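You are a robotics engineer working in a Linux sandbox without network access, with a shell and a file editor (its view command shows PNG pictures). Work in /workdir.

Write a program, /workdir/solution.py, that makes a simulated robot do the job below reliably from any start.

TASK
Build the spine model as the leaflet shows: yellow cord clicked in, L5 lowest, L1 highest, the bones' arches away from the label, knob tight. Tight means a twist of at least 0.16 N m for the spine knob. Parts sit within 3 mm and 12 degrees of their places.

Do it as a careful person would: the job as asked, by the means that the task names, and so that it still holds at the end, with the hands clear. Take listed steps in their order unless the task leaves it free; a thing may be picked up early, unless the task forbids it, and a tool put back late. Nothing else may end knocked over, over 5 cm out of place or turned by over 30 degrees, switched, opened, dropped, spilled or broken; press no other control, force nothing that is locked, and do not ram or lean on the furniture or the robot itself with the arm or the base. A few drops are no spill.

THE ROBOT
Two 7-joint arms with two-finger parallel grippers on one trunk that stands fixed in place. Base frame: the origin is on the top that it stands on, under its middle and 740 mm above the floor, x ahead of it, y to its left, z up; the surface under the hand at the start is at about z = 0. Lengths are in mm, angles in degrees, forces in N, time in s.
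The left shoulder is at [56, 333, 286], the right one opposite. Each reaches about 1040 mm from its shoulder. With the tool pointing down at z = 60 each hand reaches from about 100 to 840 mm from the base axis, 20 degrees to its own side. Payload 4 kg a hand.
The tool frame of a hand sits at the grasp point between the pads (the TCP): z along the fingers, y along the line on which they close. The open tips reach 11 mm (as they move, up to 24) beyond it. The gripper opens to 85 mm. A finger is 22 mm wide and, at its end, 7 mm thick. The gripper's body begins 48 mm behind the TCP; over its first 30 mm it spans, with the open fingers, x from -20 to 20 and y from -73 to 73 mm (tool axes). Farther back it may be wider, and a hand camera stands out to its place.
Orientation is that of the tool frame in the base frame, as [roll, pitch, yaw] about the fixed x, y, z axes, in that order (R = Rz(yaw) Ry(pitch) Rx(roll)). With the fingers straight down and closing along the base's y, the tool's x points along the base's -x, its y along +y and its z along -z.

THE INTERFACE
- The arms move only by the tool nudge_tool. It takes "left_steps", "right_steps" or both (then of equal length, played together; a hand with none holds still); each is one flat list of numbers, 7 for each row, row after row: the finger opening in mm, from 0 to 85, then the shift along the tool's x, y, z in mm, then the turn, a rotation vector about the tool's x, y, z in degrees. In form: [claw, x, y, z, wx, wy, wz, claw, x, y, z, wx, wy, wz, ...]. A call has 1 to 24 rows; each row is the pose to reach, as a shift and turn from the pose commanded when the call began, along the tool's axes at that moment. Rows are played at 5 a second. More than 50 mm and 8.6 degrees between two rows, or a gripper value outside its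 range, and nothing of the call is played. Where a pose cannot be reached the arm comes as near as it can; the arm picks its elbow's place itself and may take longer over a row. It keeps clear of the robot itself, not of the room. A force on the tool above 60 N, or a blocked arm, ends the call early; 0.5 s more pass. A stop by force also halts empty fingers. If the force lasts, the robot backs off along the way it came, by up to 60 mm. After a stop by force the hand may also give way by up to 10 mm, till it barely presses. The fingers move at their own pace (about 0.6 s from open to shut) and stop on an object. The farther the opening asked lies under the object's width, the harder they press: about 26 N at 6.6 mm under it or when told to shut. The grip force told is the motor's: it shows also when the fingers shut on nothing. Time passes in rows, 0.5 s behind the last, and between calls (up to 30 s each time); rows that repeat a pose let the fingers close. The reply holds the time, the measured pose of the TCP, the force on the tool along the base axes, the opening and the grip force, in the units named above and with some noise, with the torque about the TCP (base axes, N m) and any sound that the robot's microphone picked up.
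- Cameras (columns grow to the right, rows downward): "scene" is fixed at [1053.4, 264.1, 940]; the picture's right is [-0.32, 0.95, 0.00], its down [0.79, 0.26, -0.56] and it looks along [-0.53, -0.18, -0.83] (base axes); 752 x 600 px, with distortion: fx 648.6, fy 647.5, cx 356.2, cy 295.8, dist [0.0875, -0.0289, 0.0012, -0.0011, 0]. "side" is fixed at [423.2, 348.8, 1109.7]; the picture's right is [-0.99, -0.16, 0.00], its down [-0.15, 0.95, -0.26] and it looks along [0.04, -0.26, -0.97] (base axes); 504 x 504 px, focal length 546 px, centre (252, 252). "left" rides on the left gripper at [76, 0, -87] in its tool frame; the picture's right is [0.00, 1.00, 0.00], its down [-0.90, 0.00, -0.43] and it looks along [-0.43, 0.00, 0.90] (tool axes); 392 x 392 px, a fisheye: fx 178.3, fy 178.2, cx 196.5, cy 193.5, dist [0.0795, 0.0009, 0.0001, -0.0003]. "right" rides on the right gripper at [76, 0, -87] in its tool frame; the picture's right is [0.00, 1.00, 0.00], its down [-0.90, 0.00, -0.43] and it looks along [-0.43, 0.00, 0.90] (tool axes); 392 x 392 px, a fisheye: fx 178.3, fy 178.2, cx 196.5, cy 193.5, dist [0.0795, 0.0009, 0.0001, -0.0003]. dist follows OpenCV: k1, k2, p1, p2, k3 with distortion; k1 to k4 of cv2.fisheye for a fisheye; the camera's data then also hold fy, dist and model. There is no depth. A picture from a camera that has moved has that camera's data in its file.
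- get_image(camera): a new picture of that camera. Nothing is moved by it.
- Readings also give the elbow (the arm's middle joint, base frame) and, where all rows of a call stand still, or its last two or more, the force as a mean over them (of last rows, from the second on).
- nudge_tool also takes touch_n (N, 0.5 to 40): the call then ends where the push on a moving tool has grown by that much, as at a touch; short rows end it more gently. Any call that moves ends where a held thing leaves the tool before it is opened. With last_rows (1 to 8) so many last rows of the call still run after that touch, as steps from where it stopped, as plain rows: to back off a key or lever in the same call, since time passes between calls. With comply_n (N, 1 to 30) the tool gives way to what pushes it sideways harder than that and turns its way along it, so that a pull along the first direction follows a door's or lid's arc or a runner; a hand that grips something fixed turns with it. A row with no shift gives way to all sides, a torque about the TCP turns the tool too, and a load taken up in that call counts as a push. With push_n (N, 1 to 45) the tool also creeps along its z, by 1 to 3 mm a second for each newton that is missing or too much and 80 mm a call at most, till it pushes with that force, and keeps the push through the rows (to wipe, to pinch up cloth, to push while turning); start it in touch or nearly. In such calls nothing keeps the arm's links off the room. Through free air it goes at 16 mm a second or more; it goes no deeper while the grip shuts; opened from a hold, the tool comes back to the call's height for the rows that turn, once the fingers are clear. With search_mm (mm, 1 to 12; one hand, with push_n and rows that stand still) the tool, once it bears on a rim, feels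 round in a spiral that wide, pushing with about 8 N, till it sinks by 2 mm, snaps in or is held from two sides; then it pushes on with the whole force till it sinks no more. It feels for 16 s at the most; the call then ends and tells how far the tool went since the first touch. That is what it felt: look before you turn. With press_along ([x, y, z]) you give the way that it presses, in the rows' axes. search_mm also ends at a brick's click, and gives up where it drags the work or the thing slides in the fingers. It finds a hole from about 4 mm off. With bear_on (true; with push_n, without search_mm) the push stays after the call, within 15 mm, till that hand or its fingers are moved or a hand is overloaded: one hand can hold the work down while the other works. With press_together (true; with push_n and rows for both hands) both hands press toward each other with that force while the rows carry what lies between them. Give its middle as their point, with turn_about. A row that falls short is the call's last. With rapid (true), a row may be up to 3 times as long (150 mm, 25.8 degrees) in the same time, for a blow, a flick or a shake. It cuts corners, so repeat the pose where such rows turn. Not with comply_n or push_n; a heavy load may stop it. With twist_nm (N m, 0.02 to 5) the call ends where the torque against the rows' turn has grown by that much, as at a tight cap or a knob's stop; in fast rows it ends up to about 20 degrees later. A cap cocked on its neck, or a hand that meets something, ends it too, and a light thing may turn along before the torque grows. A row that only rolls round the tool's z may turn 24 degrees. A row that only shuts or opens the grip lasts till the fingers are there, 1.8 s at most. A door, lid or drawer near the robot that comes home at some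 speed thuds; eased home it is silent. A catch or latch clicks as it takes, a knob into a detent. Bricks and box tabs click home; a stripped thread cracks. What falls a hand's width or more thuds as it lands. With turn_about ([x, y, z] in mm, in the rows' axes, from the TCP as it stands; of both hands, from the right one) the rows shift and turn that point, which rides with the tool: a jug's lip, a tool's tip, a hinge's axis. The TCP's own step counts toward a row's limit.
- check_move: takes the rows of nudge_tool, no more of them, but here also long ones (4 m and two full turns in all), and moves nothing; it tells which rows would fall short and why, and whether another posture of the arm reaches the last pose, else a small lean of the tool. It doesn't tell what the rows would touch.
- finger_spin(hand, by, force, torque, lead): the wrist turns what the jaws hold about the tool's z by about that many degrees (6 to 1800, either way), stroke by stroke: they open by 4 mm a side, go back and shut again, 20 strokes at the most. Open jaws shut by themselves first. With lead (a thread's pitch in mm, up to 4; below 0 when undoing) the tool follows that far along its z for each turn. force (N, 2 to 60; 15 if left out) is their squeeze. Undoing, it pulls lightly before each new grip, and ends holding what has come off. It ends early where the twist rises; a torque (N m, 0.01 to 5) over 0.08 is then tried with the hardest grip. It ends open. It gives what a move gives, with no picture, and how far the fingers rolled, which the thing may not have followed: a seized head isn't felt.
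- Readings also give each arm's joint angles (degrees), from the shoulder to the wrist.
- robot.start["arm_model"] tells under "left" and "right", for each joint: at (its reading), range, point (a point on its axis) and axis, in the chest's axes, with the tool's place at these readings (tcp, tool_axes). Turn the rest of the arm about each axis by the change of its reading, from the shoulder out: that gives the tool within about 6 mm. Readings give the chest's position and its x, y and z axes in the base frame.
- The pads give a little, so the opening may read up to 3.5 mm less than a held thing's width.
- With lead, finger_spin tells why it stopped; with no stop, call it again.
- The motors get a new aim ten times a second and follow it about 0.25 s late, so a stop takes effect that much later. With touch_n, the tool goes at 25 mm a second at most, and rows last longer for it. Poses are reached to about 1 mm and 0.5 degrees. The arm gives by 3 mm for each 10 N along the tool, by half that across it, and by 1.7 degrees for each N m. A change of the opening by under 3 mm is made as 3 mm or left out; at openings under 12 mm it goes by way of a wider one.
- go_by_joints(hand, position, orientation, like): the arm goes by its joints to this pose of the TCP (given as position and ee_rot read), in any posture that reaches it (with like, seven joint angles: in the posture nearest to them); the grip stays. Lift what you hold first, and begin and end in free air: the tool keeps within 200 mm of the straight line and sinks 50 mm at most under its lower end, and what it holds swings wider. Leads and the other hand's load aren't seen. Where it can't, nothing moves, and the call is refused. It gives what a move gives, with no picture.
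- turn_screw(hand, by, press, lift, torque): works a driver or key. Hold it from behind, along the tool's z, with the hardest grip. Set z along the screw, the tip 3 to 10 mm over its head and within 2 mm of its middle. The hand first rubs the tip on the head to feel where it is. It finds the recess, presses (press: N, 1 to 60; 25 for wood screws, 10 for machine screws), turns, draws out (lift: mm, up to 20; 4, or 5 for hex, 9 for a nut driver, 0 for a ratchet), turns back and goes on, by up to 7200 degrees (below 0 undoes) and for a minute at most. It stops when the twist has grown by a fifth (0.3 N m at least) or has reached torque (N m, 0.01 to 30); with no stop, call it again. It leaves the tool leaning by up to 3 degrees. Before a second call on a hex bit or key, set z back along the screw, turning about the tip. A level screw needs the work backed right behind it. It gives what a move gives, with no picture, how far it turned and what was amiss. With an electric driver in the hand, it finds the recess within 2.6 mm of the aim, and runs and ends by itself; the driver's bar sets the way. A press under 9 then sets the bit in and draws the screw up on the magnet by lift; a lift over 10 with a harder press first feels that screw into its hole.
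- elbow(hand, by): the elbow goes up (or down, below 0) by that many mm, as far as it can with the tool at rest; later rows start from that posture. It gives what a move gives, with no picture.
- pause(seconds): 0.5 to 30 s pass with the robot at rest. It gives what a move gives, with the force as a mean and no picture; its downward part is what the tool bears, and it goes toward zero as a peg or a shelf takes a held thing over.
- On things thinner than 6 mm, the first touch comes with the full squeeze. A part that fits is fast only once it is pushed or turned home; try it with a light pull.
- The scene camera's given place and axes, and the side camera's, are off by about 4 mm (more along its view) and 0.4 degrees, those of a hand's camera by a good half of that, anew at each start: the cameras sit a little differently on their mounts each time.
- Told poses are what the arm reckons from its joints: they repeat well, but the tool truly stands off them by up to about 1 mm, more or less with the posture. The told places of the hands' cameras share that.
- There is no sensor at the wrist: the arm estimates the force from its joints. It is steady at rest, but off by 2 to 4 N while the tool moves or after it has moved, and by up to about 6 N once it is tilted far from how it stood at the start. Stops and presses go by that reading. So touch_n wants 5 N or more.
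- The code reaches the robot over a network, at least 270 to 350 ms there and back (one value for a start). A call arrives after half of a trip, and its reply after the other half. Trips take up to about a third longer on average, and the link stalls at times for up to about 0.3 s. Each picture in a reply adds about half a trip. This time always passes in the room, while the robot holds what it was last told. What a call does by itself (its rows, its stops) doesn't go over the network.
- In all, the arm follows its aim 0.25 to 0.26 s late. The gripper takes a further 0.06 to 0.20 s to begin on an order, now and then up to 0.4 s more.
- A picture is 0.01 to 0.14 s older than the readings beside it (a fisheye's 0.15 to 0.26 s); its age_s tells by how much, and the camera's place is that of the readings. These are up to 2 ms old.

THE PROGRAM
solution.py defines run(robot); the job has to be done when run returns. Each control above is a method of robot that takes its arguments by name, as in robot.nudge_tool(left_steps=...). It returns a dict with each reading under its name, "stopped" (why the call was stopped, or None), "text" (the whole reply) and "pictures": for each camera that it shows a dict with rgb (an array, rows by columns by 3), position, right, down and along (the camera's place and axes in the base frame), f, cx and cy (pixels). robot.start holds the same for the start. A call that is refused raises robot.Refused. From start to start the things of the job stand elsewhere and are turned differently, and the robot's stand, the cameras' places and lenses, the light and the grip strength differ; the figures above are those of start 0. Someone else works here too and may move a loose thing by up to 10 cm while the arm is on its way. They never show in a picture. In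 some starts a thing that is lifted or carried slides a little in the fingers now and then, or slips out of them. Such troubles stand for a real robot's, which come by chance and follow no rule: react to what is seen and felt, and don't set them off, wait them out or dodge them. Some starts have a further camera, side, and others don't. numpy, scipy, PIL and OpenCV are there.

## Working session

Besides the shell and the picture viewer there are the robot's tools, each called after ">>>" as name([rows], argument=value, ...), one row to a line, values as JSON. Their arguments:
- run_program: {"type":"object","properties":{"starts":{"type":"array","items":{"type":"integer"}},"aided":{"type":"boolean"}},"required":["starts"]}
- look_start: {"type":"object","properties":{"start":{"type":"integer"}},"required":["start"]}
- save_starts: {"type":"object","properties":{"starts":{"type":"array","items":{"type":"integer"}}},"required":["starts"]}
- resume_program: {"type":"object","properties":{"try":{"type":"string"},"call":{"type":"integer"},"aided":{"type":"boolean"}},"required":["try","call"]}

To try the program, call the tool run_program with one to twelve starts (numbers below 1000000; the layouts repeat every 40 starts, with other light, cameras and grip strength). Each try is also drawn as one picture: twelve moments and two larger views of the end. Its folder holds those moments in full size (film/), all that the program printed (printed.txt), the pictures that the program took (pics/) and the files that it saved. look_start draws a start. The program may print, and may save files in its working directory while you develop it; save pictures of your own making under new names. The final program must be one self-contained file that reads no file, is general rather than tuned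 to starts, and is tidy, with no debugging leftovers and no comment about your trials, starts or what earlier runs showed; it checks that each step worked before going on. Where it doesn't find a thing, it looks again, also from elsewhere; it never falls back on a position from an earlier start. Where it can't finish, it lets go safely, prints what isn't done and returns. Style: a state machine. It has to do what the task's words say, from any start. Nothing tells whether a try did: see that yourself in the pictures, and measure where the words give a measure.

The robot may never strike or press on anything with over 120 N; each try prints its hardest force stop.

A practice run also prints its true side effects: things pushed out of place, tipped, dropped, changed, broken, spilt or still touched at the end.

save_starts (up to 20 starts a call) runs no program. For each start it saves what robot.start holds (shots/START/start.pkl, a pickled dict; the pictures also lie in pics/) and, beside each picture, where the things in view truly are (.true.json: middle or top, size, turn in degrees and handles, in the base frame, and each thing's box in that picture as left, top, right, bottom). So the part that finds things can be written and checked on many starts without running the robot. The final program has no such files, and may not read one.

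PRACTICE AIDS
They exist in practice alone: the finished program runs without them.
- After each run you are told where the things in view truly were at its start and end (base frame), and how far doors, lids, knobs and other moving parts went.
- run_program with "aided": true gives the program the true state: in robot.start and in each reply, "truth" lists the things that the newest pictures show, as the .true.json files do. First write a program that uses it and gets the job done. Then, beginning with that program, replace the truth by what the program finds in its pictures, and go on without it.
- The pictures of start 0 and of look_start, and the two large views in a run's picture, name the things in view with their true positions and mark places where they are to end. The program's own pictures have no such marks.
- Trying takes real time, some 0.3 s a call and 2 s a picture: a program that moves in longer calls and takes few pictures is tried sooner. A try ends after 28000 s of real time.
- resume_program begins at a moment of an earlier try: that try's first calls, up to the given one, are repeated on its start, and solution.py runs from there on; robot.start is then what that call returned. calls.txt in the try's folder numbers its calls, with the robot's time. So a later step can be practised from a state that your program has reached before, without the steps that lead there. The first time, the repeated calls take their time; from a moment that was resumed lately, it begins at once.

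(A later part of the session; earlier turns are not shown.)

```bash
cd /workdir; cat src/70_job.py
```

```text
SURVEY_POSES = [Pose([290, 170, 330], 180), Pose([240, -120, 330], 180), Pose([500, 40, 330], 180),
                Pose([650, 100, 305], 165, -25), Pose([420, -50, 330], 90)]
FURTHER_POSES = [Pose([330, -60, 330], 0), Pose([400, 230, 330], 0), Pose([430, 220, 330], 270),
                 Pose([660, 250, 320], 180, -30), Pose([560, -30, 330], 140, -20)]
OFFSETS = [(0, 0), (0, 0), (0, 1), (0, -1), (1.8, 0), (-1.8, 0), (0, 2), (0, -2), (2, 1.3), (-2, -1.3), (2, -1.3), (-2, 1.3)]
WIGGLES = [(0, 0, 0), (0, 0, 4), (0, 0, -4), (0, 0.8, 0), (0, -0.8, 0), (1.2, 0, 0), (-1.2, 0, 0)]
LOWEST_HAND = 198.0
TWIST = 0.25
PATIENCE = 8


class State(Enum):
    UNFOLD = auto()
    SURVEY = auto()
    CHOOSE = auto()
    CALIBRATE = auto()
    APPROACH = auto()
    PICK = auto()
    CARRY = auto()
    SET_DOWN = auto()
    THREAD = auto()
    PLUG_IN = auto()
    PUT_ON_KNOB = auto()
    TIGHTEN = auto()
    CHECK = auto()
    RECOVER = auto()
    GIVE_UP = auto()
    FINISH = auto()
    END = auto()


class Job:
    """The state machine. Each state is the method of its name, which returns the next state."""

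    def __init__(self, robot):
        self.robot = robot
        self.arms = [Arm(robot, "left"), Arm(robot, "right")]
        self.layout = Layout()
        self.plan = self.hold = self.failed = None
        self.setbacks = self.choices = 0
        self.reviewed = self.tight = False

    def run(self):
        state = State.UNFOLD
        while state is not State.END:
            try:
                state = getattr(self, state.name.lower())()
            except (Setback, self.robot.Refused) as setback:
                print(f"Setback in {state.name.lower()}: {setback}.")
                self.setbacks, self.failed = self.setbacks + 1, state
                if state in (State.GIVE_UP, State.FINISH):
                    state = State.FINISH if state is State.GIVE_UP else State.END
                else:
                    state = State.RECOVER if self.setbacks <= PATIENCE else State.GIVE_UP

    # States

    def unfold(self):
        """Brings both arms into their working posture, the right one out of the way."""
        left, right = self.arms
        for arm in self.arms:
            arm.move(line(arm.pose, arm.pose.level(HIGH_Z)))
        right.unfold(right.parking)
        right.parked = True
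        left.unfold(SURVEY_POSES[0].level(HIGH_Z))
        return State.SURVEY

    def survey(self):
        """Looks over the whole table, and from further places while something is missing."""
        layout, arm = self.layout, self.use(self.arms[0])
        wanted, stand = STEPS[len(layout.built):], None
        pictures = [] if layout.trouble is None else self.look_around(layout.trouble, 75)
        for count, pose in enumerate(SURVEY_POSES + FURTHER_POSES, 1):
            arm.travel(arm.wound(pose), opening=85)
            pictures.append(arm.look())
            if count >= len(SURVEY_POSES) + min(len(layout.ghosts) // 2 * 3, len(FURTHER_POSES)):
                stand = stand or find_stand(pictures, layout.stand)
                layout.loose = find_parts(pictures, wanted, stand, layout.ghosts, layout.trouble) if stand else []
                if stand and len(layout.loose) == len(wanted):
                    break
        if stand is None:
            raise Setback("the stand and its label are not to be seen")
        score, leaflet = find_leaflet(pictures)
        layout.stand, layout.leaflet = stand, leaflet if score > 0.55 else layout.leaflet
        for thing in layout.loose:
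            if thing.shape is CORD and thing.place.p[2] == CORD_IN_BLOCK:
                layout.block = Place(at(thing.place.p, 0))
        layout.bare = ndimage.binary_erosion(table_chart(pictures, "wood") > 0.6, iterations=14)
        note('survey', len(pictures), layout.stand.p, layout.stand.yaw, 'leaflet', score, leaflet.p, leaflet.yaw, [(t.shape.name, t.centre()[:3 if t.place.p[2] else 2], *([t.place.yaw, t.place.lean] if t.fallen else [])) for t in layout.loose])  # DEV
        return State.CHOOSE

    def choose(self):
        """Takes the leaflet's next part, and finds an arm, a grip and a way for it."""
        layout = self.layout
        if len(layout.built) == len(STEPS):
            return State.FINISH
        shape = STEPS[len(layout.built)]
        things = [thing for thing in layout.loose if thing.shape is shape]
        self.choices += 1
        if self.choices > 2 * PATIENCE:
            raise Setback(f"no headway with the {shape.name}")
        self.arm.rise()
        for plan in options(layout, self.arms, things):
            way_in = plan.way_in(layout)
            if way_in and self.use(plan.arm).can(way_in):
                for plan.way_out in plan.ways_out(layout, self.arms, plan.grasp.moved(LIFT * UP)):
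                    if plan.arm.can(way_in + plan.way_out):
                        self.plan = plan
                        note('plan', shape.name, plan.arm.name, 'fetch' * plan.fetch, plan.grip.point, plan.grip.yaw, plan.grip.tilt, plan.grasp.p, plan.arm.roll(plan.grasp), plan.way_out[-1].p, plan.arm.roll(plan.way_out[-1]), sum(q.p[2] > 290 for q in plan.way_out), len(plan.way_out))  # DEV
                        return State.APPROACH if plan.arm.calibrated else State.CALIBRATE
            note('  rejected', shape.name, plan.arm.name, plan.fetch, plan.grip.yaw, plan.grip.tilt, bool(way_in), plan.arm.roll(plan.grasp))  # DEV
        raise Setback(f"the {shape.name} is {'out of reach' if things else 'not to be seen'}")

    def calibrate(self):
        """Finds how the camera sits on the hand, from pictures of the same things from several sides."""
        layout, arm, pictures = self.layout, self.arm, []
        poses = next((poses for poses in close_views(layout, arm) if arm.can(arm.route(arm.pose, poses[0]) + poses)), [])
        if poses:
            arm.travel(arm.above(poses[0]), opening=85)
            pictures.append(arm.look())
            if not self.undisturbed(pictures[0], poses[0].p):
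                return State.SURVEY
            for pose in poses + [arm.above(poses[-1])]:
                arm.move(line(arm.pose, pose))
                pictures.append(arm.look())
        else:
            pictures += self.look_around(self.plan.thing.centre(), 0)
        pictures += self.look_around(layout.stand.p, 0)
        stand = Thing(STAND, layout.stand)
        arm.mount = find_mount(pictures, [stand] + [t for t in layout.loose if t.shape is not CORD and not t.raised], arm.mount)
        arm.calibrated, layout.stand = True, stand.place
        return State.CHOOSE

    def approach(self):
        """Goes to the part, looking on the way whether all is still where it was."""
        plan, arm, thing = self.plan, self.arm, self.plan.thing
        hover = plan.grasp.back(HOVER)
        arm.travel(arm.above(hover), opening=85)
        if not self.undisturbed(arm.look(), thing.centre()):
            return State.SURVEY
        arm.move(line(arm.pose, hover))
        arm.mend_drift(0.8)
        picture = arm.look()
        fit = measure(picture, thing)
        if fit is None:
            self.layout.ghosts.append(thing.centre())
            raise Setback(f"the {thing.shape.name} is not where it was")
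        if thing.shape in VERTEBRAE:
            levels = [shape for shape in VERTEBRAE if shape not in self.layout.built]
            if min(levels, key=lambda shape: colour_misfit(picture, shape, fit.place)) is not thing.shape:
                raise Setback(f"this is not the {thing.shape.name}")
        shift, period = apart(fit.place.p, thing.place.p), 360 if thing.fallen else thing.shape.period
        turned = wrap(fit.place.yaw - thing.place.yaw, period) if period else 0.0
        note('near', thing.shape.name, fit.place.p - thing.place.p, turned, fit.share)  # DEV
        thing.place = Place(fit.place.p, R=turn("z", turned) @ thing.place.R)
        clear = hand_gap(plan.grasp, plan.grip.opening, self.layout.obstacles(thing)) > -2
        return State.PICK if clear and shift < 8 and abs(turned) < 10 and abs(plan.grasp.yaw - hover.yaw) < 20 else State.CHOOSE

    def pick(self):
        """Closes on the part and lifts it."""
        plan, arm, thing = self.plan, self.arm, self.plan.thing
        grasp = plan.grasp
        above = grasp.back(HOVER - 2)
        self.layout.failed_grasps.append(grasp)
        way = line(arm.pose, above, 5) + [above] + line(above, grasp.moved(-RAISED_SLACK * thing.raised * UP), 5)
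        if not arm.follow(way, opening=plan.grip.opening, touch_n=9):
            if (grasp.p - arm.measured()[0]) @ grasp.R[:, 2] > 3:
                raise Setback(f"the hand met something at the {thing.shape.name}")
            arm.go(arm.pose.back(1.0))
        width = arm.grip(0)
        note('grip', thing.shape.name, width, arm.measured()[0] - grasp.p)  # DEV
        if not plan.grip.holds(width):
            raise Setback(f"the grip on the {thing.shape.name} is {width:.1f} mm wide")
        self.layout.failed_grasps.pop()
        self.hold = plan.place.within(*arm.measured())
        self.hold.p[1] = plan.place.within(grasp.p, grasp.R).p[1]
        self.bring(line(arm.pose, grasp.moved(LIFT * UP), 15))
        return State.CARRY

    def carry(self):
        plan = self.plan
        self.bring(line(self.arm.pose, plan.way_out[1]) + plan.way_out[2:])
        if plan.fetch:
            return State.SET_DOWN
        return {CORD: State.PLUG_IN, KNOB: State.PUT_ON_KNOB}.get(plan.thing.shape, State.THREAD)

    def set_down(self):
        """Puts the held part on the table."""
        plan, arm = self.plan, self.arm
        arm.go(arm.pose.moved((0.5 - LIFT) * UP), step=5, touch_n=8)
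        self.check_grip()
        place = self.held()
        if place.p[2] > 14 + plan.thing.place.p[2] and self.setbacks <= PATIENCE:
            self.layout.bare &= np.linalg.norm(TABLE - at(place.p, 0), axis=2) > 100
            raise Setback(f"something is in the way of setting the {plan.thing.shape.name} down")
        self.let_go(plan.grip.opening)
        plan.thing.place = Place(at(place.p, 0), place.yaw)
        arm.move(line(arm.pose, arm.pose.back(HOVER)))
        note('down', place.p, place.yaw)  # DEV
        return State.CHOOSE

    def thread(self):
        """Brings the part's hole over the stud and lowers it, trying a little aside where it lands on the stud."""
        for x, y in OFFSETS:
            target = self.touch_stud(self.layout.stand.R @ [x, y, 0])
            foot = self.held().p[2]
            if foot > STAND.stud_top - 7:
                self.hold.p[2] += foot - STAND.stud_top
            elif self.slide_on(target):
                self.let_go(self.plan.grip.width + 10)
                return State.CHECK
            self.raise_to(OVER_STUD)
        raise Setback(f"the {self.plan.thing.shape.name} does not go onto the rod")

    def plug_in(self):
        """Pushes the cord into the sacrum's socket until it snaps in."""
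        layout, arm = self.layout, self.arm
        for x, y in OFFSETS:
            beside = layout.stand(SACRUM.socket + [18, 6, 0])
            self.bring(line(arm.pose, arm.pose.moved(at(beside - self.held().p, 0)), 20))
            sacrum = Fit(self.sight(), SACRUM, layout.on_stand(STAND.height), ON_TABLE * [[0.2], [0.2], [0.5]])
            target = Place(sacrum.place(SACRUM.socket + [x, y, 0]), self.held().yaw)
            note('socket', target.p - layout.stand(SACRUM.socket), sacrum.share, wrap(sacrum.place.yaw - layout.stand.yaw))  # DEV
            self.bring(line(arm.pose, self.aim(target, SOCKET_TOP + 10), 15))
            arm.mend_drift(0.8)
            foot = self.lower(target, CORD_SEAT - 2, step=2, touch=8)
            note('cord', (x, y), self.held().p - at(target.p, 0), arm.read('force'))  # DEV
            if foot < SOCKET_TOP - 5:
                arm.go(arm.pose.moved(-14 * UP), step=1, touch_n=24)
                note('push', self.held().p - at(target.p, 0), arm.read('force'))  # DEV
                if "snap" in arm.reply["text"]:
                    note('pushed', arm.pose.p, arm.measured()[0], arm.read('force'))  # DEV
                    self.let_go(30)
                    note('unloaded', arm.pose.p, arm.measured()[0], arm.read('force'))  # DEV
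                    return State.CHECK
            self.raise_to(SOCKET_TOP + 16)
        raise Setback("the cord does not snap in")

    def put_on_knob(self):
        """Learns the stud's height with the knob's flat underside, then lets the knob sink onto the stud."""
        arm = self.arm
        for side in (1, -1, 1):
            self.touch_stud(4.5 * side * arm.R[:, 1])
            self.hold.p[2] += self.held().p[2] - STAND.stud_top
            self.raise_to(OVER_STUD)
            self.touch_stud(np.zeros(3))
            if self.held().p[2] > STAND.stud_top - 3.5:
                arm.follow([arm.pose] * 2, search_mm=4, push_n=8)
                arm.adopt()
                self.check_grip()
                note('search', self.held().p - self.layout.stand.p, arm.read('force'))  # DEV
            aside = at(self.held().p - self.layout.stand.p, 0)
            if np.linalg.norm(aside) > 3:
                self.bring(line(arm.pose, arm.pose.moved(aside * (1.5 / np.linalg.norm(aside) - 1)), 2))
            if abs(self.held().p[2] - KNOB_START) < 2.2:
                self.let_go(self.plan.grip.opening)
                return State.TIGHTEN
            self.raise_to(OVER_STUD + 5)
        raise Setback("the knob does not go onto the stud")

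    def tighten(self):
        """Spins the knob down the stud until the twist is reached twice running."""
        arm, grip, rises = self.arm, self.plan.grip, 0
        facing = arm.pose.yaw - grip.yaw - self.layout.stand.yaw
        pose = arm.wound(grip.pose(self.layout.on_stand(KNOB_START, turned=facing)))
        if np.linalg.norm(pose.p - arm.pose.p) > 15:
            arm.travel(pose.back(20), opening=grip.opening)
        arm.go(pose, step=4, touch_n=8)
        for _ in range(8):
            stop = arm.spin(40 if rises else 1800, lead=1, torque=TWIST, force=15)["stopped"] or ""
            note('spin', arm.reply.get('fingers rolled'), stop, arm.measured()[0], arm.read('ft_torque'))  # DEV
            if "nothing" in stop:
                break
            rises = rises + 1 if "twist" in stop else 0
            if rises == 2:
                self.tight = True
                return State.CHECK
        raise Setback("the knob does not get tight")

    def check(self):
        """Looks whether the part has come to rest in its place."""
        layout, arm, thing = self.layout, self.arm, self.plan.thing
        arm.rise()
        for turned in (0, 70, 70):
            yaw = arm.pose.yaw + arm.sign * turned * (1 if arm.roll(arm.pose) < 150 else -1)
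            arm.travel(arm.above(Pose(layout.stand.p - 50 * heading(yaw), yaw)), opening=85)
            if is_seated(arm.look(), thing.shape, layout.next_place()):
                if thing.shape is KNOB and not self.tight:
                    return State.TIGHTEN
                layout.loose.remove(thing)
                layout.built.append(thing.shape)
                self.setbacks, self.choices, self.reviewed = 0, 0, False
                layout.ghosts, layout.trouble = [], None
                return State.CHOOSE
        raise Setback(f"the {thing.shape.name} is not in its place")

    def recover(self):
        """Gets the hand free, setting down what it still holds, and starts over with a fresh look."""
        if self.failed not in (State.UNFOLD, State.SURVEY, State.CHOOSE, State.CALIBRATE, State.RECOVER):
            self.layout.trouble = at(self.arm.pose.p, 0)
        if self.find_room():
            return State.CARRY
        return State.CHECK if self.failed in (State.THREAD, State.PUT_ON_KNOB, State.TIGHTEN) else State.SURVEY

    def give_up(self):
        if self.find_room():
            self.carry()
            self.set_down()
        return State.FINISH

    def finish(self):
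        left = ", ".join(shape.name for shape in STEPS[len(self.layout.built):])
        print(f"Not done: {left}." if left else "The spine model is built.")
        self.arm.rise()
        self.arm.park()
        return State.END

    # Moving and holding

    def use(self, arm):
        """Gives the table to this arm."""
        for other in self.arms:
            if other is not arm:
                other.park()
        self.arm = arm
        return arm

    def held(self):
        return self.hold.carried(*self.arm.measured())

    def aim(self, target, z):
        """The tool pose that has the held part upright over the target, with its foot at z."""
        pose = pose_like(np.zeros(3), target.R @ self.hold.R.T, self.arm.pose.yaw)
        return pose.moved(at(target.p, z) - pose.R @ self.hold.p)

    def bring(self, path):
        arrived = self.arm.follow(path)
        self.check_grip()
        if not arrived:
            raise Setback(f"the {self.plan.thing.shape.name} did not get where it was sent")

    def lower(self, target, z, step, touch):
        """Lowers the held part until its foot is at z or it touches. Returns the foot's height."""
        foot = self.held().p[2]
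        self.arm.follow(line(self.arm.pose, self.aim(target, foot), step)
                        + line(self.aim(target, foot), self.aim(target, z), step), touch_n=touch)
        self.check_grip()
        return self.held().p[2]

    def raise_to(self, z):
        self.bring(line(self.arm.pose, self.arm.pose.moved((z - self.held().p[2]) * UP), 8))

    def touch_stud(self, aside):
        """Lowers the held part onto the stud, or that far aside of it. Returns the place aimed at."""
        self.sight()
        arm, stand, period, yaw = self.arm, self.layout.stand, self.plan.thing.shape.period, self.held().yaw
        target = Place(stand.p + aside, yaw - (wrap(yaw - stand.yaw, period) if period else 0.0))
        self.bring(line(arm.pose, self.aim(target, OVER_STUD - 5), 15))
        arm.mend_drift(0.8)
        self.lower(target, STAND.stud_top - (14 if self.plan.thing.shape is KNOB else 10), step=2, touch=7)
        note('stud', self.plan.thing.shape.name, aside[:2], stand.R.T @ (self.held().p - stand.p), arm.read('force'))  # DEV
        return target

    def slide_on(self, target):
        """Takes a part that is on the stud down the rod as far as the hand can go, with a wiggle where it catches."""
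        depth = max(self.layout.seat() + 0.5, LOWEST_HAND - self.arm.measured()[0][2] + self.held().p[2])
        for x, y, turned in WIGGLES:
            foot = self.lower(Place(target([x, y, 0]), target.yaw + turned), depth, step=4, touch=10)
            note('rod', (x, y, turned), target.R.T @ (self.held().p - target.p), depth, self.arm.read('force'))  # DEV
            if foot < max(depth + 2, STAND.shoulder - 8):
                return True
            self.raise_to(foot + 4)
        return False

    def check_grip(self):
        if not self.plan.grip.holds(self.arm.width()) or "left the tool" in self.arm.reply["text"]:
            note('SLIP', self.plan.thing.shape.name, self.held().p, self.arm.width())  # DEV
            self.hold = None
            raise Setback(f"the {self.plan.thing.shape.name} has slipped from the fingers")

    def let_go(self, opening):
        self.arm.grip(opening)
        self.hold = None

    def find_room(self):
        """Raises the hand. Where it holds a part, plans a way to a free spot for it and returns True."""
        arm, plan = self.arm, self.plan
        if self.hold is None:
            if arm.opening == 0 and arm.width() > 1:
                arm.grip(min(arm.width() + 10, 85))
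            arm.rise()
            return False
        arm.rise()
        self.check_grip()
        plan.fetch = True
        for plan.way_out in plan.ways_out(self.layout, self.arms, arm.pose):
            if arm.can(plan.way_out):
                return True
        plan.way_out = [arm.pose] + arm.route(arm.pose, plan.grasp.moved(LIFT * UP))
        return True

    # Looking

    def look_around(self, spot, distance):
        """Pictures of a spot from up to three sides, taken from travel height."""
        arm, pictures = self.arm, []
        for roll in (40, 160, 280):
            yaw = bearing(spot - arm.shoulder) + arm.sign * roll
            pose = arm.above(Pose(spot - distance * heading(yaw), yaw))
            way = arm.route(arm.pose, pose)
            if path_gap(arm, way[len(way) // 2:], 85, self.layout.obstacles()) > 0 and arm.can(way):
                arm.travel(pose, opening=85)
                pictures.append(arm.look())
        return pictures

    def sight(self):
        """Measures the stand, and how the part lies in the fingers, in one picture."""
        arm, layout, shape = self.arm, self.layout, self.plan.thing.shape
        picture = arm.look()
        stand, confirmed = measure_stand(picture, layout.stand)
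        if stand is None:
            raise Setback("the stand is not where it was")
        if confirmed or apart(stand.p, layout.stand.p) > 1.5:
            layout.stand = stand
        p, R = arm.measured()
        self.hold = measure_hold(picture, shape, self.held(), p, R)
        return picture

    def undisturbed(self, picture, spot):
        """Whether the tall things, and all things near the spot, are still where they were seen."""
        layout = self.layout
        for thing in [] if self.reviewed else layout.loose + [Thing(STAND, layout.stand)]:
            centre, tall = thing.centre(), layout.obstacles(thing)
            if apart(centre, spot) < (330 if thing.shape in (STAND, CORD) else 200) and shows(picture, thing.shape, centre):
                hidden = point_gap(np.linspace(centre, picture.position, 30), tall[tall[:, 2] > 60]) < 12
                if (thing.shape is STAND or not hidden) and measure(picture, thing) is None:
                    print(f"The {thing.shape.name} seems to have been moved.")
                    note('MOVED', thing.shape.name, centre)  # DEV
                    self.reviewed = True
                    return False
        return True


def run(robot):
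    Job(robot).run()
```

>>> run_program(starts=[64,65,66,67,68,69])

```text
start 64: the program ran to its end; ended at 496 s after 149 calls; force stops 0; side effects: none; picture: runs/025_start64/film.png
truly, at the start (base frame, mm): spine stand middle [596.0, 10.0, 121.0], turned 84.0 degrees; sacrum middle [345.0, 264.0, 18.0], turned 159.0 degrees; spinal disc middle [473.0, -19.0, 5.0], turned 79.0 degrees; vertebra middle [748.0, 70.0, 15.0], turned -29.0 degrees; spinal disc middle [389.0, 73.0, 5.0], turned 93.0 degrees; vertebra middle [771.0, -79.0, 15.0], turned 158.0 degrees; spinal disc middle [177.0, 94.0, 5.0], turned 170.0 degrees; vertebra middle [573.0, 205.0, 15.0], turned 120.0 degrees; spinal disc middle [413.0, 178.0, 5.0], turned 172.0 degrees; vertebra middle [452.0, -133.0, 15.0], turned 71.0 degrees; spinal disc middle [203.0, -208.0, 5.0], turned -34.0 degrees; vertebra middle [898.0, 131.0, 15.0], turned 114.0 degrees; spinal disc middle [476.0, 63.0, 5.0], turned -169.0 degrees; yellow nerve cord middle [186.0, 22.0, 96.0], turned -100.0 degrees; spine knob middle [405.0, -11.0, 8.0], turned 80.0 degrees; leaflet middle [754.0, -281.0, 133.0], turned -175.0 degrees
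truly, at the end (base frame, mm): spine stand middle [596.0, 10.0, 121.0], turned 84.0 degrees; sacrum middle [585.0, 11.0, 38.0], turned 82.0 degrees; spinal disc middle [473.0, -19.0, 5.0], turned 79.0 degrees; vertebra middle [748.0, 70.0, 15.0], turned -29.0 degrees; spinal disc middle [389.0, 73.0, 5.0], turned 93.0 degrees; vertebra middle [771.0, -79.0, 15.0], turned 158.0 degrees; spinal disc middle [177.0, 94.0, 5.0], turned 170.0 degrees; vertebra middle [573.0, 205.0, 15.0], turned 120.0 degrees; spinal disc middle [413.0, 178.0, 5.0], turned 172.0 degrees; vertebra middle [452.0, -133.0, 15.0], turned 71.0 degrees; spinal disc middle [203.0, -208.0, 5.0], turned -34.0 degrees; vertebra middle [898.0, 131.0, 15.0], turned 114.0 degrees; spinal disc middle [476.0, 63.0, 5.0], turned -169.0 degrees; yellow nerve cord middle [300.0, -129.0, 4.0], turned -172.0 degrees; spine knob middle [405.0, -11.0, 8.0], turned 80.0 degrees; muscle stimulator middle [295.0, -790.0, 37.0], turned 0.0 degrees
Setback in carry: test release.
Setback in choose: the cord is not to be seen.
Setback in choose: the cord is not to be seen.
Traceback (most recent call last):
  File "solution.py", line 1803, in run
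    j.run()
    ~~~~~^^
  File "solution.py", line 1349, in run
    state = getattr(self, state.name.lower())()
  File "solution.py", line 1792, in g
    try: return f(self)
                ~^^^^^^
  File "solution.py", line 1380, in survey
    layout.loose = find_parts(pictures, wanted, stand, layout.ghosts, layout.trouble) if stand else []
                   ~~~~~~~~~~^^^^^^^^^^^^^^^^^^^^^^^^^^^^^^^^^^^^^^^^^^^^^^^^^^^^^^^^
  File "solution.py", line 967, in find_parts
    things += [Thing(CORD, place)] * (score >= 0.55)
              ~~~~~~~~~~~~~~~~~~~~~^~~~~~~~~~~~~~~~~
TypeError: can't multiply sequence by non-int of type 'numpy.bool'

start 65: the program ran to its end; ended at 199 s after 86 calls; force stops 0; side effects: none; picture: runs/025_start65/film.png
truly, at the start (base frame, mm): spine stand middle [469.0, 44.0, 121.0], turned -176.0 degrees; sacrum middle [418.0, -125.0, 18.0], turned 142.0 degrees; spinal disc middle [482.0, 206.0, 5.0], turned -178.0 degrees; vertebra middle [788.0, 193.0, 15.0], turned 11.0 degrees; spinal disc middle [251.0, -148.0, 5.0], turned -91.0 degrees; vertebra middle [794.0, -30.0, 15.0], turned 102.0 degrees; spinal disc middle [372.0, 277.0, 5.0], turned -98.0 degrees; vertebra middle [651.0, 99.0, 15.0], turned -75.0 degrees; spinal disc middle [347.0, -27.0, 5.0], turned 18.0 degrees; vertebra middle [666.0, -56.0, 15.0], turned -63.0 degrees; spinal disc middle [402.0, 176.0, 5.0], turned 110.0 degrees; vertebra middle [953.0, 66.0, 15.0], turned -60.0 degrees; spinal disc middle [250.0, 50.0, 5.0], turned 173.0 degrees; yellow nerve cord middle [259.0, -51.0, 96.0], turned -101.0 degrees; spine knob middle [221.0, 152.0, 8.0], turned -29.0 degrees; cord block middle [259.0, -51.0, 16.0], turned 169.0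 degrees
truly, at the end (base frame, mm): spine stand middle [469.0, 44.0, 121.0], turned -176.0 degrees; sacrum middle [470.0, 34.0, 38.0], turned -176.0 degrees; spinal disc middle [482.0, 206.0, 5.0], turned -178.0 degrees; vertebra middle [788.0, 193.0, 15.0], turned 11.0 degrees; spinal disc middle [251.0, -148.0, 5.0], turned -91.0 degrees; vertebra middle [794.0, -30.0, 15.0], turned 102.0 degrees; spinal disc middle [372.0, 277.0, 5.0], turned -98.0 degrees; vertebra middle [651.0, 99.0, 15.0], turned -75.0 degrees; spinal disc middle [347.0, -27.0, 5.0], turned 18.0 degrees; vertebra middle [666.0, -56.0, 15.0], turned -63.0 degrees; spinal disc middle [402.0, 176.0, 5.0], turned 110.0 degrees; vertebra middle [953.0, 66.0, 15.0], turned -60.0 degrees; spinal disc middle [250.0, 50.0, 5.0], turned 173.0 degrees; yellow nerve cord middle [227.0, 32.0, 23.0], turned -166.0 degrees; spine knob middle [221.0, 152.0, 8.0], turned -29.0 degrees; muscle stimulator middle [295.0, -790.0, 37.0], turned 0.0 degrees
Setback in carry: test release.
Traceback (most recent call last):
  File "solution.py", line 1803, in run
    j.run()
    ~~~~~^^
  File "solution.py", line 1349, in run
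    state = getattr(self, state.name.lower())()
  File "solution.py", line 1792, in g
    try: return f(self)
                ~^^^^^^
  File "solution.py", line 1380, in survey
    layout.loose = find_parts(pictures, wanted, stand, layout.ghosts, layout.trouble) if stand else []
                   ~~~~~~~~~~^^^^^^^^^^^^^^^^^^^^^^^^^^^^^^^^^^^^^^^^^^^^^^^^^^^^^^^^
  File "solution.py", line 967, in find_parts
    things += [Thing(CORD, place)] * (score >= 0.55)
              ~~~~~~~~~~~~~~~~~~~~~^~~~~~~~~~~~~~~~~
TypeError: can't multiply sequence by non-int of type 'numpy.bool'

start 66: the program ran to its end; ended at 1595 s after 667 calls; force stops 0; side effects: none; picture: runs/025_start66/film.png
truly, at the start (base frame, mm): spine stand middle [532.0, 163.0, 121.0], turned -148.0 degrees; sacrum middle [354.0, -178.0, 18.0], turned -16.0 degrees; spinal disc middle [192.0, 222.0, 5.0], turned 121.0 degrees; vertebra middle [808.0, -76.0, 15.0], turned 93.0 degrees; spinal disc middle [285.0, 63.0, 5.0], turned -175.0 degrees; vertebra middle [680.0, -76.0, 15.0], turned -169.0 degrees; spinal disc middle [138.0, -198.0, 5.0], turned 19.0 degrees; vertebra middle [716.0, 109.0, 15.0], turned -59.0 degrees; spinal disc middle [508.0, 28.0, 5.0], turned 12.0 degrees; vertebra middle [555.0, -80.0, 15.0], turned 24.0 degrees; spinal disc middle [398.0, 149.0, 5.0], turned -5.0 degrees; vertebra middle [943.0, 39.0, 15.0], turned -152.0 degrees; spinal disc middle [147.0, 41.0, 5.0], turned 116.0 degrees; yellow nerve cord middle [164.0, -41.0, 96.0], turned -73.0 degrees; spine knob middle [170.0, 127.0, 8.0], turned 125.0 degrees; leaflet middle [697.0, -287.0, 133.0], turned -174.0 degrees
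truly, at the end (base frame, mm): spine stand middle [604.0, 165.0, 121.0], turned -146.0 degrees; sacrum middle [611.0, 156.0, 38.0], turned -144.0 degrees; spinal disc middle [604.0, 165.0, 225.0], turned -147.0 degrees; vertebra middle [618.0, 144.0, 80.0], turned -146.0 degrees; spinal disc middle [604.0, 165.0, 93.0], turned -146.0 degrees; vertebra middle [618.0, 144.0, 113.0], turned -147.0 degrees; spinal disc middle [604.0, 165.0, 159.0], turned -150.0 degrees; vertebra middle [617.0, 143.0, 146.0], turned -150.0 degrees; spinal disc middle [604.0, 165.0, 192.0], turned -147.0 degrees; vertebra middle [618.0, 144.0, 179.0], turned -146.0 degrees; spinal disc middle [605.0, 165.0, 61.0], turned -146.0 degrees; vertebra middle [619.0, 144.0, 212.0], turned -145.0 degrees; spinal disc middle [604.0, 165.0, 126.0], turned -147.0 degrees; yellow nerve cord middle [621.0, 142.0, 134.0], turned 43.0 degrees; spine knob middle [604.0, 165.0, 238.0], turned -91.0 degrees; muscle stimulator middle [245.0, -790.0, 37.0], turned 0.0 degrees
Setback in thread: the stand is not where it was.
The stand seems to have been moved.
Setback in carry: test release.
Setback in carry: test release.
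Setback in carry: test release.
Setback in carry: test release.
The spine model is built.

start 67: the program ran to its end; ended at 206 s after 89 calls; force stops 0; side effects: none; picture: runs/025_start67/film.png
truly, at the start (base frame, mm): spine stand middle [474.0, -65.0, 121.0], turned 3.0 degrees; sacrum middle [325.0, -48.0, 18.0], turned 75.0 degrees; spinal disc middle [576.0, 246.0, 5.0], turned 87.0 degrees; vertebra middle [785.0, 182.0, 15.0], turned -9.0 degrees; spinal disc middle [379.0, 125.0, 5.0], turned -138.0 degrees; vertebra middle [798.0, -75.0, 15.0], turned 12.0 degrees; spinal disc middle [196.0, 247.0, 5.0], turned -73.0 degrees; vertebra middle [633.0, 75.0, 15.0], turned -16.0 degrees; spinal disc middle [530.0, 131.0, 5.0], turned -48.0 degrees; vertebra middle [621.0, -80.0, 15.0], turned 160.0 degrees; spinal disc middle [276.0, 101.0, 5.0], turned 75.0 degrees; vertebra middle [935.0, 11.0, 15.0], turned -179.0 degrees; spinal disc middle [160.0, 148.0, 5.0], turned 46.0 degrees; yellow nerve cord middle [190.0, 26.0, 96.0], turned -120.0 degrees; spine knob middle [207.0, -205.0, 8.0], turned -151.0 degrees; cord block middle [190.0, 26.0, 16.0], turned 150.0 degrees
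truly, at the end (base frame, mm): spine stand middle [474.0, -65.0, 121.0], turned 3.0 degrees; sacrum middle [473.0, -54.0, 38.0], turned 5.0 degrees; spinal disc middle [576.0, 246.0, 5.0], turned 87.0 degrees; vertebra middle [785.0, 182.0, 15.0], turned -9.0 degrees; spinal disc middle [379.0, 125.0, 5.0], turned -138.0 degrees; vertebra middle [798.0, -75.0, 15.0], turned 12.0 degrees; spinal disc middle [196.0, 247.0, 5.0], turned -73.0 degrees; vertebra middle [633.0, 75.0, 15.0], turned -16.0 degrees; spinal disc middle [530.0, 131.0, 5.0], turned -48.0 degrees; vertebra middle [621.0, -80.0, 15.0], turned 160.0 degrees; spinal disc middle [276.0, 101.0, 5.0], turned 75.0 degrees; vertebra middle [935.0, 11.0, 15.0], turned -179.0 degrees; spinal disc middle [160.0, 148.0, 5.0], turned 46.0 degrees; yellow nerve cord middle [312.0, -33.0, 4.0], turned 79.0 degrees; spine knob middle [207.0, -205.0, 8.0], turned -151.0 degrees; muscle stimulator middle [295.0, -790.0, 37.0], turned 0.0 degrees
Setback in carry: test release.
Traceback (most recent call last):
  File "solution.py", line 1803, in run
    j.run()
    ~~~~~^^
  File "solution.py", line 1349, in run
    state = getattr(self, state.name.lower())()
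  File "solution.py", line 1792, in g
    try: return f(self)
                ~^^^^^^
  File "solution.py", line 1380, in survey
    layout.loose = find_parts(pictures, wanted, stand, layout.ghosts, layout.trouble) if stand else []
                   ~~~~~~~~~~^^^^^^^^^^^^^^^^^^^^^^^^^^^^^^^^^^^^^^^^^^^^^^^^^^^^^^^^
  File "solution.py", line 967, in find_parts
    things += [Thing(CORD, place)] * (score >= 0.55)
              ~~~~~~~~~~~~~~~~~~~~~^~~~~~~~~~~~~~~~~
TypeError: can't multiply sequence by non-int of type 'numpy.bool'

start 68: the program ran to its end; ended at 1300 s after 368 calls; force stops 0; side effects: none; picture: runs/025_start68/film.png
truly, at the start (base frame, mm): spine stand middle [436.0, 33.0, 121.0], turned -173.0 degrees; sacrum middle [98.0, -2.0, 18.0], turned -77.0 degrees; spinal disc middle [215.0, -57.0, 5.0], turned 84.0 degrees; vertebra middle [621.0, 54.0, 15.0], turned -96.0 degrees; spinal disc middle [402.0, -197.0, 5.0], turned 68.0 degrees; vertebra middle [727.0, -89.0, 15.0], turned -68.0 degrees; spinal disc middle [205.0, 37.0, 5.0], turned -171.0 degrees; vertebra middle [440.0, 204.0, 15.0], turned -68.0 degrees; spinal disc middle [299.0, 158.0, 5.0], turned 37.0 degrees; vertebra middle [596.0, -84.0, 15.0], turned 46.0 degrees; spinal disc middle [175.0, 220.0, 5.0], turned 113.0 degrees; vertebra middle [872.0, 155.0, 15.0], turned 128.0 degrees; spinal disc middle [286.0, -168.0, 5.0], turned 147.0 degrees; yellow nerve cord middle [301.0, -63.0, 96.0], turned -88.0 degrees; spine knob middle [280.0, 45.0, 8.0], turned -168.0 degrees; cord block middle [301.0, -63.0, 16.0], turned -178.0 degrees
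truly, at the end (base frame, mm): spine stand middle [436.0, 33.0, 121.0], turned -173.0 degrees; sacrum middle [437.0, 23.0, 38.0], turned -174.0 degrees; spinal disc middle [215.0, -57.0, 5.0], turned 84.0 degrees; vertebra middle [621.0, 54.0, 15.0], turned -96.0 degrees; spinal disc middle [402.0, -197.0, 5.0], turned 68.0 degrees; vertebra middle [727.0, -89.0, 15.0], turned -68.0 degrees; spinal disc middle [205.0, 37.0, 5.0], turned -171.0 degrees; vertebra middle [440.0, 204.0, 15.0], turned -68.0 degrees; spinal disc middle [299.0, 158.0, 5.0], turned 37.0 degrees; vertebra middle [596.0, -84.0, 15.0], turned 46.0 degrees; spinal disc middle [175.0, 220.0, 5.0], turned 113.0 degrees; vertebra middle [872.0, 155.0, 15.0], turned 128.0 degrees; spinal disc middle [286.0, -168.0, 5.0], turned 147.0 degrees; yellow nerve cord middle [439.0, 6.0, 135.0], turned -4.0 degrees; spine knob middle [280.0, 45.0, 8.0], turned -168.0 degrees; muscle stimulator middle [245.0, -790.0, 37.0], turned 0.0 degrees
Setback in approach: the sacrum is not where it was.
Setback in carry: test release.
Setback in choose: the cord is not to be seen.
Setback in choose: the cord is not to be seen.
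Setback in choose: the cord is not to be seen.
Setback in choose: the cord is not to be seen.
Setback in choose: the cord is out of reach.
Setback in choose: the cord is not to be seen.
Setback in choose: the cord is not to be seen.
Setback in choose: the cord is not to be seen.
Not done: cord, disc, L5, disc, L4, disc, L3, disc, L2, disc, L1, disc, knob.

start 69: the program ran to its end; ended at 948 s after 427 calls; force stops 0; side effects: none; picture: runs/025_start69/film.png
truly, at the start (base frame, mm): spine stand middle [508.0, 27.0, 121.0], turned 178.0 degrees; sacrum middle [379.0, -144.0, 18.0], turned 84.0 degrees; spinal disc middle [450.0, 152.0, 5.0], turned 116.0 degrees; vertebra middle [770.0, 77.0, 15.0], turned 137.0 degrees; spinal disc middle [270.0, 240.0, 5.0], turned 82.0 degrees; vertebra middle [482.0, 253.0, 15.0], turned -16.0 degrees; spinal disc middle [339.0, 91.0, 5.0], turned 99.0 degrees; vertebra middle [732.0, -107.0, 15.0], turned 171.0 degrees; spinal disc middle [629.0, 154.0, 5.0], turned -19.0 degrees; vertebra middle [540.0, -107.0, 15.0], turned -98.0 degrees; spinal disc middle [315.0, -1.0, 5.0], turned 157.0 degrees; vertebra middle [896.0, -88.0, 15.0], turned 171.0 degrees; spinal disc middle [167.0, -134.0, 5.0], turned -117.0 degrees; yellow nerve cord middle [189.0, 12.0, 96.0], turned -116.0 degrees; spine knob middle [290.0, -59.0, 8.0], turned 11.0 degrees; leaflet middle [722.0, -282.0, 133.0], turned 177.0 degrees
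truly, at the end (base frame, mm): spine stand middle [508.0, 27.0, 121.0], turned 178.0 degrees; sacrum middle [509.0, 16.0, 38.0], turned -177.0 degrees; spinal disc middle [508.0, 27.0, 61.0], turned 173.0 degrees; vertebra middle [468.0, 279.0, 31.0], turned -177.0 degrees; spinal disc middle [270.0, 240.0, 5.0], turned 82.0 degrees; vertebra middle [484.0, 254.0, 15.0], turned -19.0 degrees; spinal disc middle [339.0, 91.0, 5.0], turned 99.0 degrees; vertebra middle [732.0, -107.0, 15.0], turned 171.0 degrees; spinal disc middle [629.0, 154.0, 5.0], turned -19.0 degrees; vertebra middle [540.0, -107.0, 15.0], turned -98.0 degrees; spinal disc middle [315.0, -1.0, 5.0], turned 157.0 degrees; vertebra middle [896.0, -88.0, 15.0], turned 171.0 degrees; spinal disc middle [167.0, -134.0, 5.0], turned -117.0 degrees; yellow nerve cord middle [509.0, -1.0, 134.0], turned 44.0 degrees; spine knob middle [290.0, -59.0, 8.0], turned 11.0 degrees; muscle stimulator middle [295.0, -790.0, 37.0], turned 0.0 degrees
Setback in carry: test release.
Setback in carry: test release.
Setback in pick: the grip on the L5 is 59.2 mm wide.
Setback in approach: this is not the L5.
Setback in approach: this is not the L5.
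Setback in approach: the L5 is not where it was.
Setback in approach: the L5 is not where it was.
Setback in approach: the L5 is not where it was.
Setback in approach: the L5 is not where it was.
Setback in approach: the L5 is not where it was.
Not done: L5, disc, L4, disc, L3, disc, L2, disc, L1, disc, knob.
```

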